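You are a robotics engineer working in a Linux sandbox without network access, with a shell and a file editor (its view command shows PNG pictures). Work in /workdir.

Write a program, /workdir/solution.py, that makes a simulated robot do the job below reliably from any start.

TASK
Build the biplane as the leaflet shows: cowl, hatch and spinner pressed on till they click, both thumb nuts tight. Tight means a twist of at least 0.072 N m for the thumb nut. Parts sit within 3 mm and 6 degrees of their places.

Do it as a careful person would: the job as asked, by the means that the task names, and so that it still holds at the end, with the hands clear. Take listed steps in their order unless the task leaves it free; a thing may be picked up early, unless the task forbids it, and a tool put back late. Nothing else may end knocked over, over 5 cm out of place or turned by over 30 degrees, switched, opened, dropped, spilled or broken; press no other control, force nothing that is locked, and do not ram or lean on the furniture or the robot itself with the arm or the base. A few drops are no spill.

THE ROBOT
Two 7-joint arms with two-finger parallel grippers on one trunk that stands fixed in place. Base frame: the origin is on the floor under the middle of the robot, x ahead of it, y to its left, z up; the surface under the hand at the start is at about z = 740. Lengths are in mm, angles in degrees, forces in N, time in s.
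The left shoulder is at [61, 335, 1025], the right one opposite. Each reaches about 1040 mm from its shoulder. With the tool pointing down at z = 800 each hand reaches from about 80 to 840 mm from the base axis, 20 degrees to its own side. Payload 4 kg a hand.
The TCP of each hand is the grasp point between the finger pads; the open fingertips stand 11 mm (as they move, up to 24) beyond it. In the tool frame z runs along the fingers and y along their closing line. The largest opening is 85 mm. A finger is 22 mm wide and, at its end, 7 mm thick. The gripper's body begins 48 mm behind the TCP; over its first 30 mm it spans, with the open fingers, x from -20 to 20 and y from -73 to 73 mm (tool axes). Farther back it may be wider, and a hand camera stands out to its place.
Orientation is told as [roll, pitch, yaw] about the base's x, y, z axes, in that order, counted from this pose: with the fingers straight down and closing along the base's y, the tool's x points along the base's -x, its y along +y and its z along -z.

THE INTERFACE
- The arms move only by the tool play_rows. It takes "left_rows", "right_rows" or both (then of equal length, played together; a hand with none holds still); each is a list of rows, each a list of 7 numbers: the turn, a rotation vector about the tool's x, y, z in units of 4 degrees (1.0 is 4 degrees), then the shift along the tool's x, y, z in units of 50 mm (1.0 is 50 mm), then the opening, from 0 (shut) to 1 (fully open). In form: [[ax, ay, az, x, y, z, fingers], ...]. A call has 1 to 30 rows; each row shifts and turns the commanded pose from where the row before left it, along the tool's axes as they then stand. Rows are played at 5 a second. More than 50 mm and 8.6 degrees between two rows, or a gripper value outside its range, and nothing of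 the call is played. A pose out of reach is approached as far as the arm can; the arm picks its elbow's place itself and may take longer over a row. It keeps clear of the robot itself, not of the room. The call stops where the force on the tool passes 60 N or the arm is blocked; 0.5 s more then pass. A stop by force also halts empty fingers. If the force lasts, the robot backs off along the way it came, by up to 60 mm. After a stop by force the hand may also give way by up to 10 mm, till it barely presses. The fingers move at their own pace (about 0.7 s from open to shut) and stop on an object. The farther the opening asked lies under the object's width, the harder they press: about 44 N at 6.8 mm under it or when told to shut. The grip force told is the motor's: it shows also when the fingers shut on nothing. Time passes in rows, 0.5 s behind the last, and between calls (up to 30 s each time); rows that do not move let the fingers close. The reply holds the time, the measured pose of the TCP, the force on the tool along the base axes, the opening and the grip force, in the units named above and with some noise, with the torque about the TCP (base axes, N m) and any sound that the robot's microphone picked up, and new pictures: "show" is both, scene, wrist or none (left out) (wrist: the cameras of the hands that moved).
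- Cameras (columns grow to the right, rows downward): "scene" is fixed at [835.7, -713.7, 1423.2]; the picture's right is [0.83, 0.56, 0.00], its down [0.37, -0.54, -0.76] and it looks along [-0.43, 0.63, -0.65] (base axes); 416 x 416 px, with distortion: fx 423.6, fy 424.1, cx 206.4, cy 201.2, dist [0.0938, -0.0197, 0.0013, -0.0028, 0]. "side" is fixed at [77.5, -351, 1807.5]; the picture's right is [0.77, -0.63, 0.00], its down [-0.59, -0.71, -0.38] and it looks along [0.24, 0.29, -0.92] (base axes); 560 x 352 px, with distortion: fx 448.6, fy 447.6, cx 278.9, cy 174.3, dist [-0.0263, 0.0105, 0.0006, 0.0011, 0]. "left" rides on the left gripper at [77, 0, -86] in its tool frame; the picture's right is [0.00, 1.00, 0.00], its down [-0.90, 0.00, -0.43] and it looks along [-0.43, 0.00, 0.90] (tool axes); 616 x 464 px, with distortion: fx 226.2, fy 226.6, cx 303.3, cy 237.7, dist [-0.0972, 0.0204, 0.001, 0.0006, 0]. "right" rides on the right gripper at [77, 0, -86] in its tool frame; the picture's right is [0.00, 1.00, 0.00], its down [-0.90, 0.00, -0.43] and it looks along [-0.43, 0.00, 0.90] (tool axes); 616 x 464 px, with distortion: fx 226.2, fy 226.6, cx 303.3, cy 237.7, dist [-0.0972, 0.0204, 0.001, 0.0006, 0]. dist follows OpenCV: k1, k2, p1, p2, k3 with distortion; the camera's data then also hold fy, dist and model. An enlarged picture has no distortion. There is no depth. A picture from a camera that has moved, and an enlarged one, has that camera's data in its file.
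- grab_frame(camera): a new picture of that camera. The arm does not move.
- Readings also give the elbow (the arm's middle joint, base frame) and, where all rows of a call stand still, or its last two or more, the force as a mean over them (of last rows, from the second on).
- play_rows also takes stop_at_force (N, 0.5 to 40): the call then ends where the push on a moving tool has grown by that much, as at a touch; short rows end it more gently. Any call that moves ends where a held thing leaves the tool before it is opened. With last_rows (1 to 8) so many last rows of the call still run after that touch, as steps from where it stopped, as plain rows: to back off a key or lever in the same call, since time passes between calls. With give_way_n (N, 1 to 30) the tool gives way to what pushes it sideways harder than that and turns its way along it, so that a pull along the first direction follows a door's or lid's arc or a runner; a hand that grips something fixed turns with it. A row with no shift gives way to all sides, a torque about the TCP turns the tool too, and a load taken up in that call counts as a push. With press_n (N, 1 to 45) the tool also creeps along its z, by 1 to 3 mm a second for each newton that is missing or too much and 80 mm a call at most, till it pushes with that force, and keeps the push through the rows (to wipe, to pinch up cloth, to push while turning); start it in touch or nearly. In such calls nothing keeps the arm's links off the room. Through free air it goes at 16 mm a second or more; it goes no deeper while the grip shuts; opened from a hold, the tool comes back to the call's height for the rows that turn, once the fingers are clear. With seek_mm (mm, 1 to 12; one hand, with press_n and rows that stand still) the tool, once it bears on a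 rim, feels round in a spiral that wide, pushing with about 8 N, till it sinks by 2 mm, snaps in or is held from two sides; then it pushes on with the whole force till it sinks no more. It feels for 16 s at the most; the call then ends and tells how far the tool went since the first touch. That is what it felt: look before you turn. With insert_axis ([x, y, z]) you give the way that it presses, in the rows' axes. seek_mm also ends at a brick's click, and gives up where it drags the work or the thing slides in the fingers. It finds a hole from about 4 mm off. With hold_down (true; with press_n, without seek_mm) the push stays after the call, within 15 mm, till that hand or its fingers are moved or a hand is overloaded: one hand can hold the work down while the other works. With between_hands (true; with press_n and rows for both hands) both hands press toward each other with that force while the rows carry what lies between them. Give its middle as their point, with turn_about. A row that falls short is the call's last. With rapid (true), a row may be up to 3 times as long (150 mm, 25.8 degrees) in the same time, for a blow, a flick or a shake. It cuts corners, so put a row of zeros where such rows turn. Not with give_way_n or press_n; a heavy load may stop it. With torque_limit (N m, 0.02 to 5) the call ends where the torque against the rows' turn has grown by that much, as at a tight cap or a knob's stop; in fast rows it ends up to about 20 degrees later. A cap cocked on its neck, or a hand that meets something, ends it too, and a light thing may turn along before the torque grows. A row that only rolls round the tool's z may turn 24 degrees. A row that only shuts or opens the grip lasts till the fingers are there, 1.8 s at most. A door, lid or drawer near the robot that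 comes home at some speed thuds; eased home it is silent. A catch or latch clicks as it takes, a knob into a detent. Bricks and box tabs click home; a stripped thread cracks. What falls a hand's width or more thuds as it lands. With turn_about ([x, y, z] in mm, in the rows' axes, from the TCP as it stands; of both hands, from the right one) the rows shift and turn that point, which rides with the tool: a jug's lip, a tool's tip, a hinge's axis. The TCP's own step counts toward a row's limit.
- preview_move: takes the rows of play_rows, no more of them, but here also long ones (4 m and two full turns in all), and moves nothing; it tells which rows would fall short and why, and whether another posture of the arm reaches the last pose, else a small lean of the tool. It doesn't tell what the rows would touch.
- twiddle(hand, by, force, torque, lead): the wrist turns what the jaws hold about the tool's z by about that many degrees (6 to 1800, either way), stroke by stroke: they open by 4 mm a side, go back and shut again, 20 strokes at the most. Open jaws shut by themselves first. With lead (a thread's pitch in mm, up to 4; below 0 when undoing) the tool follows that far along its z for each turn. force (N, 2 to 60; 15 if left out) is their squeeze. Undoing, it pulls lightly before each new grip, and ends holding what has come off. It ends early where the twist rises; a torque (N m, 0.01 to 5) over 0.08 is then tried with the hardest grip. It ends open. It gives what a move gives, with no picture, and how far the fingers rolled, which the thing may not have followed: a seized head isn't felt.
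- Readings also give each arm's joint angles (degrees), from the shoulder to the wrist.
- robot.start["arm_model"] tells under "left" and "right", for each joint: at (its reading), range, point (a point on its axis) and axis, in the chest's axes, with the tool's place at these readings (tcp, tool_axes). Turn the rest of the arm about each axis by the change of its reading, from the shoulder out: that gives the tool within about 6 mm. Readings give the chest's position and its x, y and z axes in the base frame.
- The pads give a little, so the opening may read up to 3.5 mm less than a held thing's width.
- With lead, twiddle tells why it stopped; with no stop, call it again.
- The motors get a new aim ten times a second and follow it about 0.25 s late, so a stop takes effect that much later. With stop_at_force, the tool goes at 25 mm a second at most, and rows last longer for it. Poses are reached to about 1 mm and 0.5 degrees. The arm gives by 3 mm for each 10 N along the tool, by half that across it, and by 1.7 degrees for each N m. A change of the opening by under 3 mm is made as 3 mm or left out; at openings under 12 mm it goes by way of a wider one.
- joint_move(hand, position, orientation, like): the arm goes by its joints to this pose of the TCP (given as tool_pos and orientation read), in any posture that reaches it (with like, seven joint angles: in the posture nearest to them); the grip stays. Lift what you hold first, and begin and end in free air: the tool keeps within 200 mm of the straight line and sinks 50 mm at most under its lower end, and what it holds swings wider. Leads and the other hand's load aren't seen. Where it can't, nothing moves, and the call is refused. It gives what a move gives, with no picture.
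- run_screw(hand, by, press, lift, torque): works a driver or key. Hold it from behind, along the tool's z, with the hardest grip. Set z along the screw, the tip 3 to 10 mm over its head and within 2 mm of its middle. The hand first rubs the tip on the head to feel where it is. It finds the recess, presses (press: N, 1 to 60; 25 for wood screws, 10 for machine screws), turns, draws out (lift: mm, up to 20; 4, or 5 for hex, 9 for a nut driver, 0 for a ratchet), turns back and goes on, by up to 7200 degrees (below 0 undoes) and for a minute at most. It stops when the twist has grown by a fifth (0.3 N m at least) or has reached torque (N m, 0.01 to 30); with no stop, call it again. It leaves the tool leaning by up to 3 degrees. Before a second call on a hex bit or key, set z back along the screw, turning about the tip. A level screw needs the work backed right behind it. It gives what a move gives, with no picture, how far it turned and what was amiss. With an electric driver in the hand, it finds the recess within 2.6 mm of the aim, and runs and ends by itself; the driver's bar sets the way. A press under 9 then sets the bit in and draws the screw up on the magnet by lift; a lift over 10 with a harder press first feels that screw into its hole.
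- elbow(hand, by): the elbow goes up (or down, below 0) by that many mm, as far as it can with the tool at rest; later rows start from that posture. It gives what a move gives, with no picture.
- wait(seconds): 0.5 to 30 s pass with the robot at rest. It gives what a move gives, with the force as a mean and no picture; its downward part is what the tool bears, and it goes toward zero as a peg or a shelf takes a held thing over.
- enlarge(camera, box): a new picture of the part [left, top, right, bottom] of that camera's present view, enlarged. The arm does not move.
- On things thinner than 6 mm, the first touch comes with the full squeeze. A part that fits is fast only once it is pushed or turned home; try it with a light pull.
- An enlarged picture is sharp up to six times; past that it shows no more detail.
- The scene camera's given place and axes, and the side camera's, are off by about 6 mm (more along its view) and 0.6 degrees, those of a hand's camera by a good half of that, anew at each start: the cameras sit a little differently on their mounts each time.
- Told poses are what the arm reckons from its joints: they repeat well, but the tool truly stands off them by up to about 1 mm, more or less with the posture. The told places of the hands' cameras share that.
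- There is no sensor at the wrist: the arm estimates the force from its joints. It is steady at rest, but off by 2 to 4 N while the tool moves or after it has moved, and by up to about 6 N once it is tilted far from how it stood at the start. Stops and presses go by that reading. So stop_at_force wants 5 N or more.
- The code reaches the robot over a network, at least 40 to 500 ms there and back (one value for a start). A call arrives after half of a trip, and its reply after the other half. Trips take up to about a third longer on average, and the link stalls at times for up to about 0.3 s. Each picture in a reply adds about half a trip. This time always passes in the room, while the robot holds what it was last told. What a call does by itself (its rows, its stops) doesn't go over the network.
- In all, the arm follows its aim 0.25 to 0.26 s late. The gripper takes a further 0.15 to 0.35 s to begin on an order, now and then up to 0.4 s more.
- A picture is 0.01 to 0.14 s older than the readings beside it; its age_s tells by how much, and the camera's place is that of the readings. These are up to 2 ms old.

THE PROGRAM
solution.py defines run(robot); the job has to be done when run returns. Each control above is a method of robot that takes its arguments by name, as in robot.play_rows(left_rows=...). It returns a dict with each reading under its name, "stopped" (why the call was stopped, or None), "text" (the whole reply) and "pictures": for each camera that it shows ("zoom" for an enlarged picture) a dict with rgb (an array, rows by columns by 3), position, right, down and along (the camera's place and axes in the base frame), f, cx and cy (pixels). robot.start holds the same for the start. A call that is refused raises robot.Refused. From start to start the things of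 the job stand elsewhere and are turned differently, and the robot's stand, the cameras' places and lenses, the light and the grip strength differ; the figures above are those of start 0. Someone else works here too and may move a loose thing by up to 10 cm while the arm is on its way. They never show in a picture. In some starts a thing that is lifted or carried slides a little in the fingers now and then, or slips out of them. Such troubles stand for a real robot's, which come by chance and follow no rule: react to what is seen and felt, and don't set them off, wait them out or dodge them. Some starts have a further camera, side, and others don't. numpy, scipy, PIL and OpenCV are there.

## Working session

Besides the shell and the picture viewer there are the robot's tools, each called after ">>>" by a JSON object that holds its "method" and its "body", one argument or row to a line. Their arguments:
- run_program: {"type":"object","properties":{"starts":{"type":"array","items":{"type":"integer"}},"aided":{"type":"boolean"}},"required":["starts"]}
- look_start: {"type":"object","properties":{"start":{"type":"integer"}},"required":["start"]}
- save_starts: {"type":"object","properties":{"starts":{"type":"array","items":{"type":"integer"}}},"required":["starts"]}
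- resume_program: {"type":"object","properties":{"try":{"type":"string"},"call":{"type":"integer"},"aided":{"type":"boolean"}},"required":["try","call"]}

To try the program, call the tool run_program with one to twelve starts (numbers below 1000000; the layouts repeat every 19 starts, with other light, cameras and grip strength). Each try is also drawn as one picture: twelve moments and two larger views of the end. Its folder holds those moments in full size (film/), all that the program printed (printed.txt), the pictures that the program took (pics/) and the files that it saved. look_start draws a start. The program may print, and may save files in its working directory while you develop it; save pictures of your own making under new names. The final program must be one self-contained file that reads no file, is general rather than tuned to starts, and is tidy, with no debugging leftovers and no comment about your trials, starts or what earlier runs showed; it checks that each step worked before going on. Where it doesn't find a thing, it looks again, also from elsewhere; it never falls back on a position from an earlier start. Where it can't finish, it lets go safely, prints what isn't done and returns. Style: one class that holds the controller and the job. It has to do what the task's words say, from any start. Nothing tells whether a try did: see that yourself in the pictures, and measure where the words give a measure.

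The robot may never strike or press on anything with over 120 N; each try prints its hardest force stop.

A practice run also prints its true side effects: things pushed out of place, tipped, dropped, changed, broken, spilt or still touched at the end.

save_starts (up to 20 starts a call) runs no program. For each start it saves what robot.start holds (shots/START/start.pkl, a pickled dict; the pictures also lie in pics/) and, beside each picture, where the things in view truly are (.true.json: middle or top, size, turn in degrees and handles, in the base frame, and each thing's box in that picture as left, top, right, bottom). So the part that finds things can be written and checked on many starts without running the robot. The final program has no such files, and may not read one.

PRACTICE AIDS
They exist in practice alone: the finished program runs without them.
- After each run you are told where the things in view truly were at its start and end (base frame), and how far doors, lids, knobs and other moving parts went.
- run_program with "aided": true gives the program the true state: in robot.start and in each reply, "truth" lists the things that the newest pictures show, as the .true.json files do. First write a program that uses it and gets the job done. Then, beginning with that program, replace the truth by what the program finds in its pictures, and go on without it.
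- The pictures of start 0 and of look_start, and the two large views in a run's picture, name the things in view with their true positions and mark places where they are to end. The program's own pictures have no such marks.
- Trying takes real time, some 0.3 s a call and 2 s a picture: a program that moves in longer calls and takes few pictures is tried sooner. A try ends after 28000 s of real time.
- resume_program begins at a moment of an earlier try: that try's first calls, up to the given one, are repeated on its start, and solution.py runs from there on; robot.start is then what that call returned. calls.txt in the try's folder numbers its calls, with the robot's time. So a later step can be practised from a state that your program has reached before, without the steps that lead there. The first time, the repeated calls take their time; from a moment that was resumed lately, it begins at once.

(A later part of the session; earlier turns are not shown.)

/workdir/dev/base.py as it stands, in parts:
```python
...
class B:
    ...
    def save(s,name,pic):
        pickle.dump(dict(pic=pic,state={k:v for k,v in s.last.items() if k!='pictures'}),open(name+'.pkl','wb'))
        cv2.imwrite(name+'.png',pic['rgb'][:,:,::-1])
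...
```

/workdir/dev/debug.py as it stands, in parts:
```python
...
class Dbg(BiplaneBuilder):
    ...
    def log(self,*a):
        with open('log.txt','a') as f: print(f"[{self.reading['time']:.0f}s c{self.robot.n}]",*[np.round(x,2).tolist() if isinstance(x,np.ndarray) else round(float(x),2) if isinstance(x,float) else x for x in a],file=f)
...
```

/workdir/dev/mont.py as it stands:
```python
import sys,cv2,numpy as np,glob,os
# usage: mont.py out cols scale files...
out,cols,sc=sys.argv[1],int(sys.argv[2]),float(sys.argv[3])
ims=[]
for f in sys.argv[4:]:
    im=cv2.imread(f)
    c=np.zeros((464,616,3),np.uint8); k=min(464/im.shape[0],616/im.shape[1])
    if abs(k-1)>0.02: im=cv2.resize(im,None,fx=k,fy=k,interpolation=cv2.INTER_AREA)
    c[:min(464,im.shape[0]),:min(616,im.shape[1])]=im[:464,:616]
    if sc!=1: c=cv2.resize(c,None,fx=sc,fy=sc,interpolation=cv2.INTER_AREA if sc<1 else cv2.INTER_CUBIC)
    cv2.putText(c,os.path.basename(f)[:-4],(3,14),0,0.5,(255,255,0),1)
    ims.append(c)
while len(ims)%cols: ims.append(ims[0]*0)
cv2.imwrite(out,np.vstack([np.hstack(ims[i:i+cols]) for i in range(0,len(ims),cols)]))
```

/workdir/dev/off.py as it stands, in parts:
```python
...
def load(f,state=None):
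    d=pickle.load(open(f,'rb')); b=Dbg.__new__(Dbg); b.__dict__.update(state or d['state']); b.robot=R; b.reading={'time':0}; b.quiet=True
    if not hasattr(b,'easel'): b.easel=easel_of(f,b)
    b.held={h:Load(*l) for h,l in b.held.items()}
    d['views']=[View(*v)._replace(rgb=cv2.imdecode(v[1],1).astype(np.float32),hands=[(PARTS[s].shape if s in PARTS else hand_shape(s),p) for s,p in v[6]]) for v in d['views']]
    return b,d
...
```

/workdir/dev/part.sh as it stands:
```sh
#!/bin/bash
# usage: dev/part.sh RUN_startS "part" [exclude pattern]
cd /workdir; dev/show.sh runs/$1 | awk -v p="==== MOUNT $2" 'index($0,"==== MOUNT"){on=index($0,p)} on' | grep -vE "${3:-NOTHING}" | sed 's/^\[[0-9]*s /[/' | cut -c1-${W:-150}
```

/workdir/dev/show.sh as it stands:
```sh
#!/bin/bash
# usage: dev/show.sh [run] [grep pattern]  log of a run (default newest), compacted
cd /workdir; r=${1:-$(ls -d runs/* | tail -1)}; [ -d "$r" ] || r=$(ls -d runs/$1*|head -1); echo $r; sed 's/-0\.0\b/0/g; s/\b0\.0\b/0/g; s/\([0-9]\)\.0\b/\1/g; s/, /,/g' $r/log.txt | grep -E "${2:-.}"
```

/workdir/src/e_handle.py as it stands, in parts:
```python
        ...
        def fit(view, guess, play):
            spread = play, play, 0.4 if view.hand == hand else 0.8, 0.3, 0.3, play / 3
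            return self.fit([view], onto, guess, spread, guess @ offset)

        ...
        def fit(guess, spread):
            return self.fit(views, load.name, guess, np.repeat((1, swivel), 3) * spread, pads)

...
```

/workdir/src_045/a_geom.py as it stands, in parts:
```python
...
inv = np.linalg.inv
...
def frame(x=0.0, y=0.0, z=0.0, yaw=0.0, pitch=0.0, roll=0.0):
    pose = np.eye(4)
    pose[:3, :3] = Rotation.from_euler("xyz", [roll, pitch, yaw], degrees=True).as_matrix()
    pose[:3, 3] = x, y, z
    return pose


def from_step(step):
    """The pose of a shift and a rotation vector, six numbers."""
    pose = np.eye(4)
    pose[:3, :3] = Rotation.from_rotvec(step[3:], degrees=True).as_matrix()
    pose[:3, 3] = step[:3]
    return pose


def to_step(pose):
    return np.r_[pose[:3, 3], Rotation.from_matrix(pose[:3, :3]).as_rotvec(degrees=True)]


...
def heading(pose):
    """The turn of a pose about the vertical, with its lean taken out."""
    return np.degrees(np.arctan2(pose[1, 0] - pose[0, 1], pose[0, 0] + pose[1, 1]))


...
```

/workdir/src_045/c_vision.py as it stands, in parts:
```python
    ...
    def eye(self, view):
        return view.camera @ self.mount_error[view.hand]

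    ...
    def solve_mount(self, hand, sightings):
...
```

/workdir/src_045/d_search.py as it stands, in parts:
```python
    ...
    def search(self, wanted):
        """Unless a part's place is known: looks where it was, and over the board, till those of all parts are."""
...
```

```bash
cd /workdir && cat dev/t12.py | head -30; sed -n '539,552p;613,626p;723,732p;776,781p' runs/045_start191/calls.txt | awk '{printf "%s:%s ",$1,$4}'; echo; W=170 dev/part.sh 045_start191 "left wing" "watch|fingers|cand|carry|feed" | head -70
```

```text
exec(open('/workdir/dev/off.py').read())
f=sorted(glob.glob('/workdir/runs/040_start152/f*_search.pkl'))[0]
b,d=load(f); b.tried=[]
names=sys.argv[1].split(',')
def g(plan): return to_step(plan.grip.tool@frame(z=fingertip(plan.grip.width))@inv(DOWN)).round().astype(int).tolist()
for name in names:
    order=list(PARTS); b.mounted=order[:order.index(name)]
    b.poses={n:b.plane@PARTS[n].seat for n in b.mounted}
    seat=b.plane@PARTS[name].seat
    for post in postures(name):
        lying=b.board@frame(-90,-200,0,30)@post; b.poses[name]=lying
        t=time.process_time()
        direct=list(islice(b.plans(name,lying,seat),3))
        print(name,'up',post[2,:3].round(2),'awk',round(awkwardness(name,lying[2,:3])),'direct',[g(p) for p in direct],f'{time.process_time()-t:.1f}s')
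        if not direct and is_flat(name):
            n=0
            for p in islice(b.plans(name,lying,spare=True),12):
                tk=list(islice(b.plans(name,None,seat,p.grip),2))
                if tk:
                    n+=1
                    if n<3: print('    giver',g(p),p.grip.width,'taker',[g(k) for k in tk])
            print('    ',n,'givers',f'{time.process_time()-t:.1f}s')
539:play_rows 540:preview_move 541:preview_move 542:preview_move 543:preview_move 544:preview_move 545:preview_move 546:preview_move 547:preview_move 548:preview_move 549:preview_move 550:preview_move 551:preview_move 552:preview_move 613:play_rows 614:preview_move 615:preview_move 616:preview_move 617:preview_move 618:preview_move 619:preview_move 620:preview_move 621:preview_move 622:preview_move 623:preview_move 624:preview_move 625:preview_move 626:preview_move 723:play_rows 724:preview_move 725:preview_move 726:preview_move 727:preview_move 728:preview_move 729:preview_move 730:preview_move 731:preview_move 732:preview_move 776:play_rows 777:preview_move 778:preview_move 779:preview_move 780:preview_move 781:preview_move 
[c873] ==== MOUNT left wing
[c873] UNWIND left False [92,55.2,65.5,109.1,-63.2,13.7,4.2]
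[c879] PLAN left wing left grip [5,68,-4,0,0,-90] gap 16 from [158.7,239.3,12,0,0,0] lean 0 to [0.4,17.5,25.7,0,0,-0.2] 1.6s
[c882] fit177 left wing 0.98 doubt 0.09 d [-2.3,-0.1,1,-0.2,0,0.2]
[c893] fit178 fuselage 0.00 doubt inf d [0,0,0,0,0,0]
[c893] fit179 fuselage 0.88 doubt 0.19 d [3.4,-0.8,1.6,0.4,0.2,-0.1]
[c893] fit180 fuselage 0.00 doubt inf d [0,0,0,0,0,0]
[c893] fit181 left wing 0.71 doubt 0.07 d [0,-0.5,-1.2,-0.2,0.8,0.4]
[c893] fit182 left wing 0.71 doubt 0.07 d [0,-0.7,-1.3,-1.3,0.9,0.4]
[c893] fit183 left wing 0.72 doubt 0.07 d [0,0,0,-0.3,0,0]
[c893] fit184 left wing 0.72 doubt 0.08 d [-0.1,-0.7,-1.4,-2,14.8,0.2]
[c893] fit185 left wing 0.72 doubt 0.07 d [0.1,0,0.1,0.2,0.1,0]
[c893] fit186 left wing 0.65 doubt 0.08 d [0.2,-0.4,-0.7,-1.3,-11.9,0.2]
[c893] fit187 left wing 0.71 doubt 0.07 d [-0.2,-0.3,-0.7,-0.1,-1.2,0.3]
[c893] fit188 left wing 0.42 doubt 0.22 d [0.3,-0.2,-18,2.8,-1.2,0.1]
[c893] fit189 left wing 0.44 doubt 0.16 d [0.1,0,0.5,-0.2,-0.2,-0.1]
[c893] fit190 left wing 0.22 doubt 0.15 d [6,0.4,-1.6,-0.8,-14.3,0]
[c893] fit191 left wing 0.36 doubt 0.16 d [0.1,0.2,-0.8,-1.7,-1.7,0.1]
[c893] fit192 left wing 0.97 doubt 0.45 d [-0.2,3.8,0,0,0,0]
[c901] push stopped left [-1.1,-22.5,0.4] dF [0,1,1] w 58.1
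[c907] fit193 fuselage 0.00 doubt inf d [0,0,0,0,0,0]
[c907] fit194 fuselage 0.86 doubt 0.22 d [-0.1,-0.7,1.3,0.7,0.2,-0.3]
[c907] fit195 fuselage 0.00 doubt inf d [0,0,0,0,0,0]
[c907] fit196 left wing 0.74 doubt 0.09 d [0.2,0.2,0,0.2,0.1,0.1]
[c907] fit197 left wing 0.74 doubt 0.09 d [0.2,0.3,0,0.3,0.1,0.1]
[c907] fit198 left wing 0.75 doubt 0.08 d [0,0,0,0,0,0]
[c907] fit199 left wing 0.73 doubt 0.10 d [0.1,0.3,0,0.2,14,0.2]
[c907] fit200 left wing 0.74 doubt 0.08 d [0.1,0,0.1,0.1,0,0]
[c907] fit201 left wing 0.68 doubt 0.10 d [0.2,0.2,0.2,-0.2,-13.6,0.1]
[c907] fit202 left wing 0.75 doubt 0.09 d [0.1,0,-0.2,0.5,-0.3,0.1]
[c907] fit203 left wing 0.44 doubt 0.19 d [-3.3,-0.2,-7.4,4.4,3.8,-0.3]
[c907] fit204 left wing 0.46 doubt 0.15 d [0.9,0,-1.2,0.2,1,0]
[c907] fit205 left wing 0.30 doubt 0.26 d [1.5,-0.3,11.7,-1.3,1,-0.1]
[c907] fit206 left wing 0.40 doubt 0.15 d [0,-0.2,0.5,0.7,-0.7,0]
[c907] fit207 left wing 0.98 doubt 0.43 d [-0.1,0,0,0,0,0]
[c915] push stopped left [-0.6,-7.9,0.2] dF [-1,2,0] w 58.1
[c916] RELEASE left wing rel seat [0.5,-1.3,1.9,0.8,0.2,0.1]
[c921] fit208 fuselage 0.73 doubt 1.50 d [0,-3,0.3,0.1,0,0]
[c921] fit209 fuselage 0.91 doubt 0.20 d [0.1,-0.6,1.3,0.9,0.1,-0.4]
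[c921] fit210 fuselage 0.94 doubt 1.20 d [0,-1.2,0.1,0,0,0.1]
[c921] fit211 left wing 0.90 doubt 0.06 d [-3.8,1.2,-1.4,-1.5,-0.2,0.6]
[c921] !! TROUBLE left wing RuntimeError('the left wing does not sit in its place')
[c936] fit212 fuselage 0.98 doubt 0.17 d [-0.2,-2.2,1.1,0.9,0,-1]
[c936] fit213 fuselage 0.96 doubt 0.15 d [0,0.1,0.1,0.1,0,0]
[c936] PLANE [-0.2,-2.1,0,0,0,-1] True
[c942] fit214 fuselage 0.95 doubt 0.62 d [-2.5,-4.3,0.8,0.3,0,0.1]
[c942] fit215 left wing 0.97 doubt 0.52 d [-0.3,3.1,-0.2,-0.8,0,0.6]
[c942] PUSH HOME left wing [3.12,0.41,0.98]
[c944] PLAN left wing left grip [5,68,-4,0,0,-90] gap 16 from [-2.2,15.7,27.1,-0.5,0,-0.4] lean 0 to [-2.4,12.6,26.5,0.3,0,-1] 0.8s
[c947] fit216 left wing 0.98 doubt 0.08 d [0.4,0,0.4,0,0,0]
[c953] push stopped left [-0.6,-11.5,-0.1] dF [0,0,-1] w 58.1
[c954] wiggle 0.6 [-0.2,0,-0.1] [0,4,-1]
[c956] push stopped left [-0.8,-11.4,0] dF [0,-3,0] w 58.1
[c957] RELEASE left wing rel seat [1,2.8,1.1,-0.9,0.1,0.5]
[c961] fit217 fuselage 0.90 doubt 1.50 d [0,0.7,0.1,0.2,0,0.2]
[c961] fit218 fuselage 0.90 doubt 0.79 d [-3,0.7,0.1,0.1,0,0.3]
[c961] fit219 left wing 0.99 doubt 0.10 d [3.6,2.3,0.2,-0.9,0.1,0]
[c961] !! TROUBLE left wing RuntimeError('the left wing does not sit in its place')
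[c974] fit220 fuselage 0.95 doubt 0.19 d [3.9,-2.3,1.3,1,-0.1,-1.4]
[c974] fit221 fuselage 0.94 doubt 0.16 d [0,0.1,0.2,0.1,0,0]
[c974] PLANE [1.5,-2.2,0,0,0,-1.4] True
[c980] fit222 fuselage 0.93 doubt 0.61 d [-2.7,-4.7,0.9,0.3,0,0.1]
[c980] fit223 left wing 0.95 doubt 0.52 d [0,3.4,-0.1,-0.7,0,0.8]
[c980] PUSH HOME left wing [3.35,0.16,1.06]
[c982] PLAN left wing left grip [5,66,-4,-12,-12,-89] gap 16 from [-0.2,15.3,27.2,-0.4,0,-0.6] lean 15 to [-0.9,12.1,26.6,0.3,0,-1.3] 0.8s
[c985] fit224 left wing 0.99 doubt 0.15 d [0,0.3,0.2,0,0,0]
[c991] push stopped left [-1.1,-12,0.3] dF [0,0,0] w 58.1
[c992] wiggle 0.6 [-0.2,-0.2,-0.1] [-2,4,1]
[c994] push stopped left [-1.1,-11.6,0] dF [1,-1,-1] w 58.1
[c995] RELEASE left wing rel seat [1.3,3,1.1,-0.5,0.1,0.7]
```

```bash
cd /workdir && dev/show.sh runs/045_start191 | grep -E "mount |fit.*(fuselage|tailplane)|PLANE|UNWIND|watch" | sed 's/^\[[0-9]*s /[/' | awk 'NR<=14 || /c(4[3-9]|[5-9][0-9])[0-9]\]/' | cut -c1-130 | head -70; cd runs/045_start191; python3 ../../dev/mont.py /tmp/m.jpg 3 0.75 f173*_0.jpg f174*_0.jpg f177*_0.jpg f179*_0.jpg f181*_1.jpg f214*_0.jpg
```

```text
[c7] fit1 fuselage 1.00 doubt 0.14 d [-0.7,-4.1,-0.3,0.1,0.4,0.3]
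[c11] fit2 fuselage 0.99 doubt 0.10 d [3.6,-3.3,0.2,0,0,0]
[c15] fit3 fuselage 1.00 doubt 0.17 d [0.4,-0.3,-0.3,-0.1,-0.1,0]
[c21] fit4 fuselage 0.99 doubt 0.14 d [-0.3,-0.1,0.5,0,0,0]
[c25] fit5 fuselage 0.98 doubt 0.09 d [0,-0.2,0.1,0,-0.1,0]
[c25] mount left True [-0.3,2.83,1.25,-0.41,-0.17,-0.1] board [429.79,-14.92,752,0,0,-0.15]
[c32] fit6 fuselage 1.00 doubt 0.14 d [-4.2,3.4,1.3,0.4,-0.1,-0.4]
[c36] fit7 fuselage 0.98 doubt 0.12 d [5.1,4.2,0.3,0,0,0]
[c40] fit8 fuselage 1.00 doubt 0.18 d [0.3,1,0.5,0.3,-0.1,-0.1]
[c44] fit9 fuselage 0.93 doubt 0.12 d [0.1,0.5,-0.4,0.1,-0.2,0.2]
[c48] fit10 fuselage 0.96 doubt 0.14 d [-1.2,-0.8,-0.4,0,0.1,0]
[c48] mount right True [0.4,3.05,4.06,-0.08,-0.19,-0.34] board [430.1,-14.08,751.34,0,0,-0.32]
[c132] fit33 fuselage 0.94 doubt 0.09 d [0.5,0.3,0.5,0.2,-0.1,0]
[c132] fit34 fuselage 0.94 doubt 0.09 d [0,0,0,0,0,0]
[c444] fit114 tailplane 0.92 doubt 0.09 d [-2.6,0.2,0.8,0.3,0,0]
[c452] watch True [123,-168,199] [-0.3,-21.9,90]
[c455] fit115 fuselage 0.99 doubt 0.13 d [0.5,1,0.9,0,0.4,0.1]
[c455] fit116 fuselage 0.91 doubt 0.44 d [2.6,1.2,1,0.3,0.1,-0.2]
[c455] fit117 fuselage 0.92 doubt 0.43 d [2.2,0.5,-0.1,0.3,-0.2,-0.2]
[c455] fit118 tailplane 0.97 doubt 0.08 d [-0.1,-0.4,-2,0.6,-0.2,0.2]
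[c469] fit119 fuselage 0.91 doubt 0.28 d [-0.6,-0.7,0.8,0.2,0.3,-0.1]
[c469] fit120 fuselage 0.92 doubt 0.54 d [1.6,0,0.6,0.4,0,-0.3]
[c469] fit121 fuselage 0.92 doubt 0.50 d [2.2,0.5,0.1,0.3,-0.4,-0.3]
[c469] fit122 tailplane 0.99 doubt 0.07 d [0.8,-0.1,0.3,0.3,-0.2,0.1]
[c497] fit124 fuselage 0.98 doubt 0.17 d [0.6,-1.7,-0.2,0.3,0,-0.2]
[c497] fit125 fuselage 0.97 doubt 0.15 d [0,0,0,0,0,0]
[c497] PLANE [0.6,-1.7,0,0,0,-0.2] True
[c570] fit135 fuselage 0.94 doubt 0.18 d [0.4,-1.7,0,0.2,-0.2,-0.2]
[c570] fit136 fuselage 0.94 doubt 0.16 d [0,0,0,0,0,0]
[c570] PLANE [0.4,-1.7,0,0,0,-0.2] True
[c644] fit140 fuselage 0.96 doubt 0.18 d [1.7,-1,0.7,0.3,-0.3,-0.2]
[c644] fit141 fuselage 0.95 doubt 0.16 d [0,0,0.1,0,0,0]
[c644] PLANE [1.5,-0.9,0,0,0,-0.2] True
[c694] fit144 fuselage 0.97 doubt 0.18 d [1.5,-1.2,0.4,0.3,-0.2,-0.2]
[c694] fit145 fuselage 0.96 doubt 0.16 d [0,0,0,0,0,0]
[c694] PLANE [1.5,-1.2,0,0,0,-0.2] True
[c750] fit148 fuselage 0.97 doubt 0.18 d [1.2,-1,0.3,0.3,-0.1,-0.2]
[c750] fit149 fuselage 0.97 doubt 0.16 d [0,0,0,0,0,0]
[c750] PLANE [1.2,-0.9,0,0,0,-0.2] True
[c799] fit153 fuselage 0.97 doubt 0.18 d [1,-1,0.4,0.2,-0.2,-0.2]
[c799] fit154 fuselage 0.96 doubt 0.15 d [0,0,0,0,0,0]
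[c799] PLANE [1.1,-1,0,0,0,-0.2] True
[c854] watch True [170,-167,213] [0.1,-22,89.6]
[c857] fit159 tailplane 1.00 doubt 0.12 d [-1.7,0.5,0.6,-0.1,0,0.4]
[c857] fit160 tailplane 0.99 doubt 0.53 d [1.1,-0.3,0.6,-0.1,-0.1,0]
[c857] fit161 tailplane 0.99 doubt 0.50 d [2.8,-1.1,0.1,-0.1,-0.1,-0.3]
[c873] fit173 tailplane 0.91 doubt 0.07 d [1,-1,0.2,0,-0.1,-0.3]
[c873] fit174 tailplane 0.98 doubt 0.56 d [4,-1.8,0.2,0,-0.1,-0.5]
[c873] fit175 tailplane 0.98 doubt 0.53 d [3.1,-1,0.2,0,0,-0.3]
[c873] UNWIND left False [92,55.2,65.5,109.1,-63.2,13.7,4.2]
[c890] watch True [-40,-52,180] [0,-22.1,89.7]
[c893] fit178 fuselage 0.00 doubt inf d [0,0,0,0,0,0]
[c893] fit179 fuselage 0.88 doubt 0.19 d [3.4,-0.8,1.6,0.4,0.2,-0.1]
[c893] fit180 fuselage 0.00 doubt inf d [0,0,0,0,0,0]
[c907] fit193 fuselage 0.00 doubt inf d [0,0,0,0,0,0]
[c907] fit194 fuselage 0.86 doubt 0.22 d [-0.1,-0.7,1.3,0.7,0.2,-0.3]
[c907] fit195 fuselage 0.00 doubt inf d [0,0,0,0,0,0]
[c921] fit208 fuselage 0.73 doubt 1.50 d [0,-3,0.3,0.1,0,0]
[c921] fit209 fuselage 0.91 doubt 0.20 d [0.1,-0.6,1.3,0.9,0.1,-0.4]
[c921] fit210 fuselage 0.94 doubt 1.20 d [0,-1.2,0.1,0,0,0.1]
[c936] fit212 fuselage 0.98 doubt 0.17 d [-0.2,-2.2,1.1,0.9,0,-1]
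[c936] fit213 fuselage 0.96 doubt 0.15 d [0,0.1,0.1,0.1,0,0]
[c936] PLANE [-0.2,-2.1,0,0,0,-1] True
[c940] watch True [7,238,134] [-0.1,-22,-91.2]
[c942] fit214 fuselage 0.95 doubt 0.62 d [-2.5,-4.3,0.8,0.3,0,0.1]
[c961] fit217 fuselage 0.90 doubt 1.50 d [0,0.7,0.1,0.2,0,0.2]
[c961] fit218 fuselage 0.90 doubt 0.79 d [-3,0.7,0.1,0.1,0,0.3]
[c974] fit220 fuselage 0.95 doubt 0.19 d [3.9,-2.3,1.3,1,-0.1,-1.4]
[c974] fit221 fuselage 0.94 doubt 0.16 d [0,0.1,0.2,0.1,0,0]
[c974] PLANE [1.5,-2.2,0,0,0,-1.4] True
```

View /tmp/m.jpg

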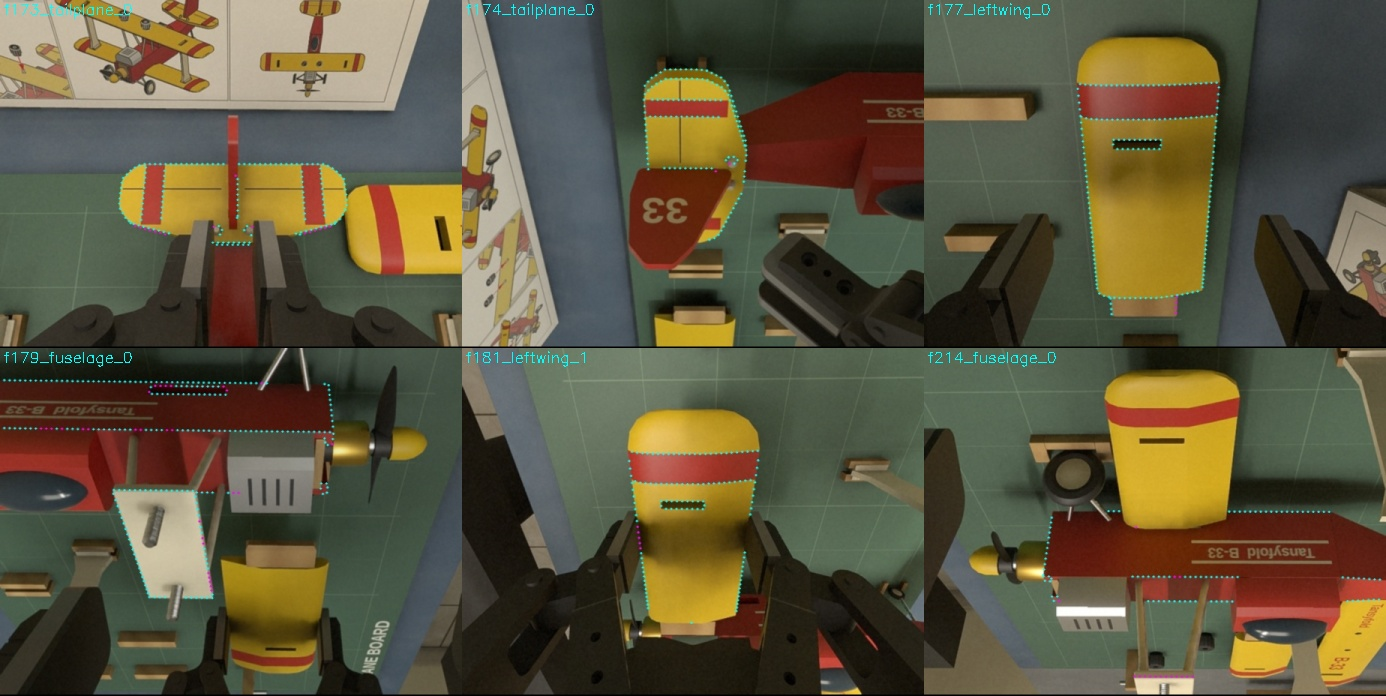

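```bash
cd /workdir/runs/045_start191 && python3 -c "
from PIL import Image
im=Image.open('film.png'); im.crop((100,600,1280,1000)).resize((1770,600)).save('/tmp/m.png')"; cd /workdir; for d in runs/04[15]_start*; do echo $(basename $d) $(dev/show.sh $d | grep -E "mount (left|right)" | sed 's/.*True//; s/board \[[0-9.]*,[-0-9.]*,/z /; s/,0,0,/ yaw /'); done
```

```text
041_start164 [1.76,0.2,-2.82,0.37,-0.08,0.27] z 752.08 yaw -0.02] [3.4,-0.84,-6.16,0.19,-0.02,-0.41] z 752 yaw 0.02]
041_start165 [-2.58,3.6,1.82,-0.11,-0.24,-0.3] z 752.01 yaw 0.1] [0.1,-1.03,0.22,0.19,-0.08,0.13] z 751.81 yaw 0]
041_start166 [-0.87,0.04,0.28,0.26,0.52,-0.26] z 752.07 yaw 0.11] [-4.12,-0.45,-2.03,0.1,0.18,-0.26] z 751.61 yaw 0.02]
041_start167 [-1.98,-1.81,0.59,0.15,0.12,0.38] z 752 yaw 0.03] [1.55,3.4,-0.69,0.07,0.07,0.27] z 751.7 yaw -0.16]
041_start168 [-0.91,0.55,6.57,-0.21,0.18,0.26] z 752.12 yaw -0.05] [1.65,-0.92,12.38,-0.2,-0.52,0.16] z 751.77 yaw -0.16]
041_start169 [-3.46,1.64,0.42,0.13,0.12,-0.18] z 751.88 yaw 0.13] [-0.24,-1.1,-2.69,0.01,0.31,0.31] z 751.5 yaw -0.04]
041_start170 [-0.92,-0.5,0.88,-0.13,0.1,-0.14] z 752.01 yaw 0.08] [3.01,-2.01,-4.42,0.11,0.35,-0.19] z 751.63 yaw 0.18]
041_start171 [0.02,0.47,0.94,0.12,0.55,-0.15] z 751.79 yaw 0.21] [0.51,0.06,4.58,0.02,0.25,0.11] z 751.65 yaw 0.19]
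041_start172 [2.5,-1.94,1.67,0.01,-0.18,0.13] z 752 yaw 0] [-1.46,-0.76,-6.43,-0.24,-0.02,0.09] z 751.8 yaw 0.02]
041_start173 [-1.94,-0.9,-2.35,0.16,-0.06,-0.33] z 751.76 yaw -0.02] [1.03,-1.46,10.12,-0.29,0.27,-0.4] z 751.86 yaw 0.13]
041_start174 [3.01,2.4,5.11,-0.04,0.08,0.3] z 752.07 yaw 0.09] [0.15,-0.3,-2.19,0.15,0.22,-0.18] z 751.76 yaw -0.21]
041_start175 [0.75,1.04,-0.64,0.1,0.05,-0.28] z 752.09 yaw -0.1] [-2.84,1.36,-4.97,0.12,0.07,0.06] z 751.62 yaw 0.13]
045_start188 [0.12,0.44,-4.07,-0.19,-0.05,0.12] z 751.99 yaw -0.13] [-0.13,-0.11,-2.15,-0.17,-0.52,0.1] z 751.6 yaw 0.06]
045_start189 [1.18,-0.61,-3.3,0.07,-0.14,0.07] z 751.73 yaw -0.2] [-1.39,1.57,-3.29,0.41,0.11,0.34] z 751.63 yaw 0.07]
045_start190 [-1.34,-0.13,4.64,-0.3,-0.03,-0.22] z 751.93 yaw 0.15] [1.54,-0.27,-0.45,0.32,-0.12,-0.21] z 751.58 yaw 0]
045_start191 [-0.3,2.83,1.25,-0.41,-0.17,-0.1] z 752 yaw -0.15] [0.4,3.05,4.06,-0.08,-0.19,-0.34] z 751.34 yaw -0.32]
045_start192 [0.83,4.13,0.6,-0.19,-0.1,-0.25] z 751.98 yaw 0.18] [5.46,3,1.91,0.06,0.05,-0.12] z 751.3 yaw 0.3]
045_start193 [-0.04,0.55,-4.93,0.13,0.39,-0.27] z 751.94 yaw 0.2] [4.51,4.26,0.61,0.35,0.09,-0.55] z 751.83 yaw 0.32]
045_start194 [-4.4,-0.51,4.95,-0.16,-0.02,0.06] z 751.97 yaw -0.13] [1,0.17,-6.31,-0.09,-0.06,0.24] z 751.68 yaw -0.18]
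045_start195 [2.71,1.41,4.83,0.45,-0.03,-0.06] z 751.98 yaw 0.14] [-1.01,4.83,7.62,0.28,-0.14,-0.07] z 751.64 yaw 0]
045_start196 [1.16,0.6,0.16,0.04,-0.36,-0.3] z 752.16 yaw 0] [-1.48,-1.05,-4.15,-0.04,0.1,0.26] z 751.8 yaw 0.23]
045_start197 [3,0.52,-0.56,0.24,-0.09,-0.17] z 752.04 yaw 0.19] [0.53,0.33,-0.53,-0.13,-0.01,-0.01] z 751.7 yaw 0.08]
045_start198 [1.16,-1.18,1.71,0.03,0.08,0.22] z 752 yaw -0.05] [0.23,3.22,1.94,0.03,-0.03,0.16] z 751.77 yaw -0.09]
045_start238 [2.88,-3.88,-1.39,-0.11,0,0.19] z 752.03 yaw 0.03] [0.26,-1.75,-1.34,0.05,-0.07,0.22] z 751.97 yaw -0.08]
```

View /tmp/m.png

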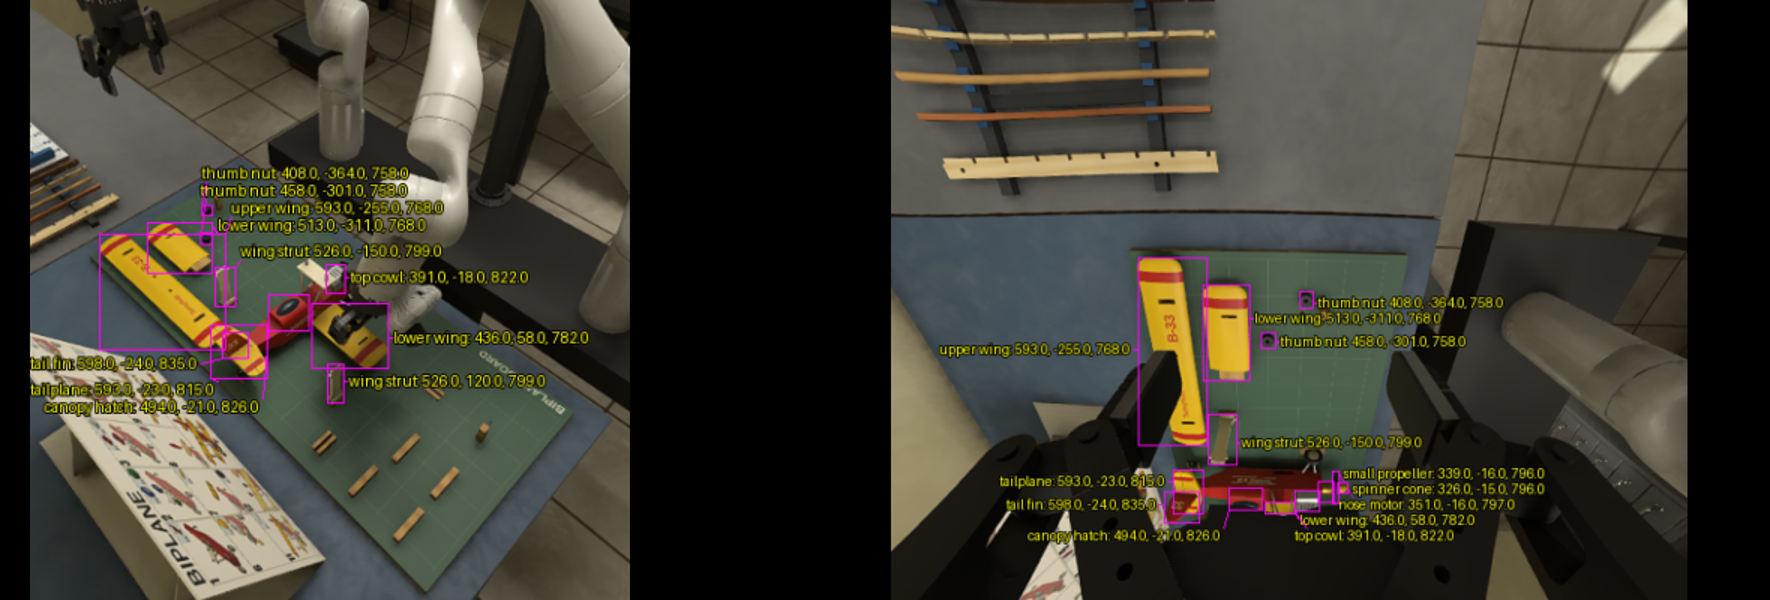

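```bash
cd /workdir && python3 - <<'EOT'
import glob,re,ast,numpy as np
for d in sorted(glob.glob('runs/04[15]_start*')):
    L=open(d+'/log.txt').read().split('\n'); part=None; out={}
    for i,l in enumerate(L):
        m=re.search('==== MOUNT (.*)',l)
        if m: part=m.group(1)
        m=re.search(r'fit\d+ (.*?) (\d\.\d\d) doubt (\S+) d (\[.*\])',l)
        if m and part in('tailplane','fin','left strut','right strut','left nut','spinner') and part not in out and 'watch' in L[i-3]:
            out[part]=ast.literal_eval(m.group(4))[:2]
        if m and part in('left wing','right wing') and m.group(1)==part and 'feed' in L[i+1] and part not in out: out[part]=ast.literal_eval(m.group(4))[:3]
    print(d[-3:],' '.join(f'{k[:1]}{k.split()[-1][:2]}{v}'.replace(' ','') for k,v in out.items()))
EOT
```

```text
164 ssp[-0.4,-0.2] tta[0.1,0.3] ffi[0.0,-0.3] lwi[0.1,-0.0,0.1] rwi[-0.1,0.6,-0.1] lst[0.1,-0.5] rst[-0.9,-0.0] lnu[-0.2,-0.1]
165 ssp[1.3,-0.7] tta[0.0,-0.5] ffi[-0.4,-1.0] lwi[-0.0,-0.2,-0.0] rwi[-0.0,-0.4,0.0] lst[0.1,-0.1] rst[1.0,-0.4] lnu[0.7,-0.6]
166 ssp[-0.4,0.1] tta[0.2,-1.4] ffi[0.2,-1.9] lwi[-0.5,0.1,-0.2] rwi[-0.4,0.2,-0.2] lst[0.2,-1.3] rst[0.2,0.2] lnu[-0.3,-0.0]
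167 ssp[-0.2,-0.1] tta[-0.2,-1.6] ffi[-0.3,-2.1] lwi[-0.7,-0.1,-0.3] rwi[-0.1,-0.2,-0.1] lst[-0.5,-1.6] rst[0.6,0.5] lnu[0.2,0.6]
168 ssp[-0.5,-0.2] tta[1.9,-0.4] ffi[1.2,-0.7] lwi[0.1,0.8,0.1] rwi[0.2,-0.1,-0.5] lst[1.5,0.3] rst[-0.9,-0.6] lnu[-1.4,-0.9]
169 ssp[0.9,-0.5] tta[0.1,-0.5] ffi[0.4,-1.0] lwi[0.1,0.0,0.0] rwi[0.0,0.0,0.0] lst[0.8,-1.0] rst[0.0,-0.4] lnu[-0.4,-0.6]
170 ssp[-0.3,-0.2] tta[0.6,-1.0] ffi[0.5,-1.3] lwi[0.0,0.2,0.0] rwi[0.0,0.7,-0.0] lst[-0.1,-0.3] rst[-0.6,0.4] lnu[-0.7,-0.1]
171 ssp[0.6,-0.5] tta[-0.4,-1.1] ffi[-0.4,-1.3] lwi[-0.3,-0.2,-0.1] rwi[0.2,-0.5,0.1] lst[-0.4,-0.8] rst[1.1,-0.1] lnu[0.9,0.0]
172 ssp[0.3,-1.0] tta[0.8,-0.8] ffi[0.7,-1.1] lwi[-0.3,0.2,-0.1] rwi[0.2,0.2,0.1] lst[1.0,-0.8] rst[-0.3,-0.4] lnu[-0.9,-1.0]
173 ssp[0.8,-0.6] tta[-1.1,-0.8] ffi[-0.4,-1.2] lwi[-0.3,-0.2,-0.2] rwi[0.3,0.2,-1.3] lst[-0.4,-0.4] rst[0.1,-0.1] lnu[0.1,1.4]
174 ssp[0.1,0.3] tta[0.8,-0.4] ffi[0.9,-1.1] lwi[-0.3,1.3,-0.1] rwi[-0.1,0.4,-0.0] lst[1.0,-0.3] rst[0.5,0.1] lnu[-0.5,-0.3]
175 ssp[0.0,0.0] tta[0.5,-0.4] ffi[-1.0,0.1] lwi[-0.0,-0.0,-0.0] rwi[0.1,1.0,-0.0] lst[0.3,-0.1] rst[-0.8,0.1] lnu[-0.9,-0.8]
188 ssp[0.3,-0.9] tta[-1.1,0.0] ffi[-0.5,-0.4] lwi[-0.0,-0.4,0.0] rwi[0.0,0.0,-0.0] lst[-0.1,-1.1] rst[-0.1,-0.0] lnu[-0.5,-0.8]
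189 ssp[0.0,-0.0] tta[-0.2,1.2] ffi[-0.2,0.5] lwi[0.0,0.2,0.0] rwi[0.2,0.2,0.1] lst[0.2,1.1] rst[0.1,-0.9] lnu[-0.2,-1.4]
190 ssp[0.2,-0.2] tta[-0.0,0.2] ffi[-0.1,-1.6] lwi[-0.5,0.0,-0.2] rwi[-0.0,-0.2,-0.0] lst[-0.3,-0.3] rst[0.5,0.2] lnu[-0.3,-0.3]
191 ssp[1.0,-0.3] tta[2.2,0.5] ffi[2.8,-1.1] lwi[-0.2,3.8,-0.0]
192 ssp[0.8,-0.4] tta[-1.0,0.5] ffi[-0.8,-0.5] lwi[-0.1,-0.7,-0.1] rwi[-0.1,-0.9,-0.0] lst[-0.8,-0.8] rst[1.3,0.1] lnu[0.8,0.1]
193 ssp[-0.5,-0.7] tta[-1.6,-0.5] ffi[-2.0,-1.2] lwi[-0.3,-1.8,-0.1] rwi[-0.2,-1.2,-0.0] lst[-1.8,-1.5] rst[1.0,0.5] lnu[0.9,0.9]
194 ssp[0.2,-0.0] tta[-0.2,0.9] ffi[0.5,-0.3] lwi[0.0,0.9,0.1] rwi[-0.1,0.5,-0.1] lst[0.8,-0.8] rst[-0.0,1.0] lnu[-0.5,-0.2]
195 ssp[1.0,-0.5] tta[-1.2,0.4] ffi[-0.9,-0.8] lwi[-0.2,-0.8,-0.1] rwi[0.3,-1.0,0.2] lst[-1.0,-0.6] rst[0.8,-0.4] lnu[-1.2,-0.2]
196 ssp[0.8,-1.2] tta[0.1,0.9] ffi[0.0,-0.9] lwi[0.2,-0.5,0.0] rwi[0.1,0.8,0.0] lst[-0.6,0.1] rst[-1.1,-0.4] lnu[-1.3,-1.5]
197 ssp[0.7,-0.3] tta[0.5,-0.1] ffi[0.2,-1.1] lwi[-0.2,0.0,-0.1] rwi[-0.3,0.3,-0.1] lst[0.4,-0.2] rst[0.3,0.2] lnu[-0.4,0.1]
198 ssp[0.6,0.2] tta[0.1,0.8] ffi[0.3,-0.5] lwi[-0.1,0.5,-0.0] rwi[-0.1,0.1,-0.1] lst[-0.1,-0.7] rst[0.8,0.5] lnu[-0.0,-0.1]
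238 ssp[-0.4,1.5] tta[-0.1,1.8] ffi[-0.5,0.5] lwi[0.5,-0.1,0.2] rwi[0.8,-0.0,0.3] lst[0.3,0.2] rst[0.2,-0.6] lnu[0.5,-1.4]
```

```bash
cd /workdir && cat > dev/t15.py <<'EOT'
exec(open('/workdir/dev/off.py').read())
np.set_printoptions(precision=2,suppress=True,linewidth=150)
run=sys.argv[1]; ids=[int(a) for a in sys.argv[2].split(',')]; extra=[int(a) for a in sys.argv[3].split(',')]
S=[]
for i in ids+extra:
    b,d=load(glob.glob(f'/workdir/runs/{run}/f{i:03d}_*.pkl')[0]); v=d['views'][0]
    pose=d['pose']
    if i in extra:
        f=b.fit([v],'fuselage',pose,(3,3,3,1,1,1)); pose=f.pose
    S.append((v.camera,inv(b.eye(v))@pose)); print(i,v.hand,'pose',to_step(pose),'cam',v.camera[:3,3],'f',round(v.lens[0]))
hand=v.hand
for n in (len(ids),len(S)):
    b.mount_error[hand]=np.eye(4); b.solve_mount(hand,S[:n]); print('mount',to_step(b.mount_error[hand]),'board',to_step(b.board))
    for c,s in S: print('   ',to_step(inv(b.board)@c@b.mount_error[hand]@s))
EOT
python3 dev/t15.py 045_start191 6,7,8,9,10 116,179,124; cd runs/045_start191; python3 ../../dev/mont.py /tmp/m.jpg 3 0.75 f006*_0.jpg f007*_0.jpg f008*_0.jpg f009*_0.jpg f010*_0.jpg f116*_0.jpg
```

```text
6 right pose [425.63 -11.56 753.35   0.37  -0.06  -0.53] cam [ 425.6   -8.8 1078. ] f 368
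7 right pose [430.46  -9.41 752.35   0.04   0.    -0.58] cam [ 461.5   22.5 1077.8] f 500
8 right pose [430.31 -13.11 752.47   0.31  -0.08  -0.61] cam [ 496.7  -19.6 1077.6] f 344
9 right pose [430.32 -13.26 751.65   0.12  -0.17  -0.4 ] cam [ 486.8  137.6 1030.7] f 490
10 right pose [428.97 -14.6  751.36   0.02   0.13  -0.26] cam [ 310.1   11.6 1029.6] f 428
116 right pose [433.94 -14.22 752.72   0.57   0.11  -0.53] cam [ 551.3 -285.  1002.2] f 693
179 right pose [433.95 -16.51 753.47   0.54   0.08  -0.69] cam [ 389.9 -169.6  980.6] f 640
124 right pose [430.37 -16.02 752.34   0.31  -0.08  -0.57] cam [ 352.1  -54.8 1092.3] f 355
mount [ 0.4   3.05  4.06 -0.08 -0.19 -0.34] board [430.1  -14.08 751.34   0.     0.    -0.32]
    [ 0.19  0.29 -0.33  0.05 -0.09  0.02]
    [ 0.36 -0.45  0.03 -0.05 -0.03 -0.03]
    [-0.13  0.39  0.36  0.29 -0.01 -0.06]
    [ 0.11  0.14 -0.08  0.09 -0.03  0.08]
    [-0.73 -0.45 -0.29  0.03  0.11 -0.01]
    [ 3.84 -0.11  1.38  0.57  0.11 -0.21]
    [ 3.87 -2.41  2.13  0.54  0.09 -0.37]
    [ 0.28 -1.94  1.    0.31 -0.08 -0.25]
mount [ 0.36  3.95  4.97  0.06  0.15 -0.85] board [430.71 -14.78 751.34   0.     0.     0.18]
    [ 0.1   1.35 -0.77  0.15  0.04  0.12]
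    [ 0.45 -0.55 -0.53  0.08 -0.13  0.07]
    [-1.27  0.1  -0.21  0.18 -0.14  0.04]
    [-0.19 -0.11 -0.16  0.26  0.16  0.15]
    [-0.69  0.26 -0.38 -0.15  0.28  0.06]
    [ 1.2   0.    0.45  0.42 -0.04 -0.12]
    [ 2.36 -0.57  1.93  0.39 -0.06 -0.28]
    [-0.52  0.05  0.38  0.34  0.09 -0.15]
```

View /tmp/m.jpg

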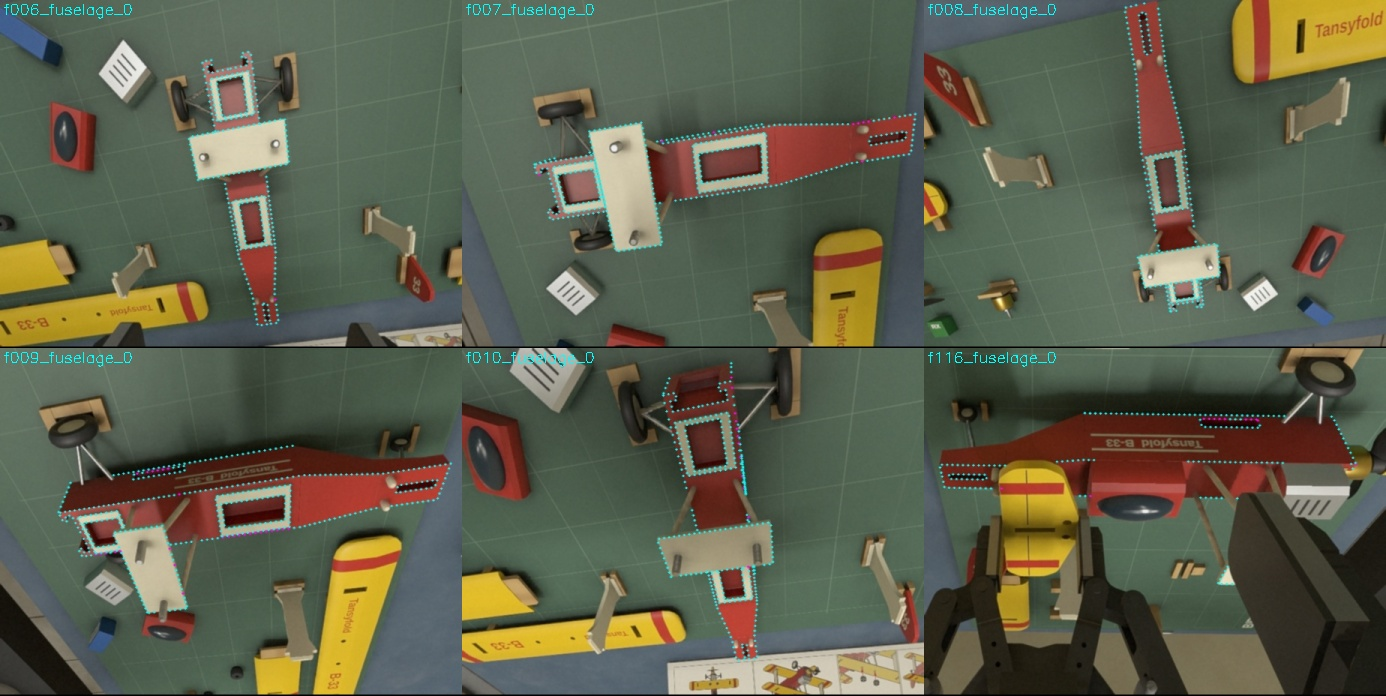

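```bash
cd /workdir && cat > dev/t16.py <<'EOT'
exec(open('/workdir/dev/off.py').read())
import re
from multiprocessing import Pool
def one(run):
    L=open(run+'/log.txt').read().split('\n'); out={'left':[],'right':[]}; side={'left':[],'right':[]}; ncal=0; part=None
    for i,l in enumerate(L):
        if 'mount left' in l or 'mount right' in l: ncal+=1
        m=re.search('==== MOUNT (.*)',l)
        if m: part=m.group(1)
        m=re.search(r'fit(\d+) fuselage (\d\.\d\d)',l)
        if not m or float(m.group(2))<0.75: continue
        if ncal<2 or (part in('battery','receiver','hatch','cowl','motor','tailplane') and 'watch' in L[i-2]):
            f=glob.glob(f'{run}/f{int(m.group(1)):03d}_*.pkl')[0]; d=pickle.load(open(f,'rb')); d['state']['easel']=np.eye(4); b,d=load(f,d['state']); v=d['views'][0]; pose=d['pose']
            if ncal==2: pose=b.fit([v],'fuselage',pose,(4,4,4,1,1,1)).pose
            (out if ncal<2 else side)[v.hand].append((v.camera,inv(b.eye(v))@pose,part))
    return run,out,side
with Pool(8) as p: R=p.map(one,sorted(glob.glob('/workdir/runs/04[015]_start*')))
pickle.dump(R,open('/workdir/dev/cal.pkl','wb')); print(len(R),[(len(o['left']),len(s['left']),len(s['right'])) for r,o,s in R][:12])
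EOT
nproc; time python3 dev/t16.py
```

```text
2
36 [(5, 2, 4), (5, 3, 3), (5, 2, 3), (5, 2, 3), (5, 2, 4), (5, 2, 4), (5, 3, 3), (5, 2, 4), (5, 2, 3), (5, 2, 3), (5, 3, 1), (5, 2, 4)]
real	0m10.973s
user	0m19.930s
sys	0m0.684s
```

```bash
cd /workdir && cat > dev/t17.py <<'EOT'
exec(open('/workdir/dev/off.py').read())
np.set_printoptions(precision=2,suppress=True,linewidth=150)
R=pickle.load(open('/workdir/dev/cal.pkl','rb'))
def solve(S,w,cam=True,pr=(4,4,4,.5,.5,.5)):
    def misfit(x):
        E=[]
        for c,s,_ in S:
            e=to_step(inv(frame(*x[6:]))@c@from_step(x[:6])@s)
            if cam:
                p=frame(30,0,70); e=to_step(inv(frame(*x[6:])@p)@c@from_step(x[:6])@s@p)
                e=np.r_[s[:3,:3]@e[:3],s[:3,:3]@e[3:]]
            E.append(e/w)
        return np.r_[np.ravel(E),x[:6]/pr,(x[8]-752)/.4]
    b0=S[0][0]@S[0][1]
    return least_squares(misfit,np.r_[np.zeros(6),b0[:3,3],heading(b0)],loss='soft_l1',f_scale=2).x
def ev(w,cam=True,nside=0):
    Y=[];X=[];RES=[];ROLL=[]
    for run,o,sd in R:
        for h in o:
            s=[e for e in sd[h] if e[2] in('battery','receiver')][:nside]
            if nside and not s: continue
            x=solve(o[h]+s,np.array(w),cam); Y.append(x[9]); ROLL.append(x[5])
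            for c,se,part in sd[h]:
                if part in('hatch','cowl','motor'): X.append(to_step(inv(frame(*x[6:]))@c@from_step(x[:6])@se)*(1 if h=='left' else -1))
            for c,se,_ in o[h]:
                p=frame(30,0,70); e=to_step(inv(frame(*x[6:])@p)@c@from_step(x[:6])@se@p); RES.append(np.r_[se[:3,:3]@e[:3],se[:3,:3]@e[3:]])
    print(w,cam,nside,'yaw rms %.3f max %.2f'%(np.sqrt(np.mean(np.square(Y))),np.abs(Y).max()),'side std',np.std(X,0),'res',np.std(RES,0),'corr',round(np.corrcoef(Y,ROLL)[0,1],2))
ev((.3,.3,.3,.1,.1,.1),False)
ev((.3,.3,.4,.15,.15,.03))
ev((.3,.3,.4,.1,.1,.015))
ev((.2,.2,.4,.3,.3,.05))
ev((.3,.3,.3,.1,.1,.1),False,1)
ev((.3,.3,.4,.15,.15,.03),True,1)
EOT
time python3 dev/t17.py
```

```text
(0.3, 0.3, 0.3, 0.1, 0.1, 0.1) False 0 yaw rms 0.143 max 0.34 side std [0.7  0.69 0.5  0.17 0.17 0.28] res [0.16 0.15 0.21 0.08 0.06 0.04] corr -0.23
(0.3, 0.3, 0.4, 0.15, 0.15, 0.03) True 0 yaw rms 0.167 max 0.48 side std [0.69 0.74 0.52 0.17 0.18 0.28] res [0.15 0.14 0.21 0.08 0.07 0.04] corr -0.48
(0.3, 0.3, 0.4, 0.1, 0.1, 0.015) True 0 yaw rms 0.177 max 0.51 side std [0.7  0.74 0.52 0.17 0.18 0.28] res [0.15 0.14 0.21 0.08 0.07 0.04] corr -0.52
(0.2, 0.2, 0.4, 0.3, 0.3, 0.05) True 0 yaw rms 0.160 max 0.47 side std [0.68 0.72 0.52 0.17 0.18 0.28] res [0.15 0.12 0.21 0.08 0.07 0.04] corr -0.41
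(0.3, 0.3, 0.3, 0.1, 0.1, 0.1) False 1 yaw rms 0.108 max 0.38 side std [0.47 0.61 0.44 0.15 0.16 0.27] res [0.18 0.17 0.22 0.08 0.07 0.05] corr -0.16
(0.3, 0.3, 0.4, 0.15, 0.15, 0.03) True 1 yaw rms 0.123 max 0.46 side std [0.46 0.63 0.43 0.15 0.17 0.27] res [0.18 0.16 0.22 0.09 0.08 0.04] corr -0.24
real	0m40.088s
user	0m39.750s
sys	0m0.048s
```

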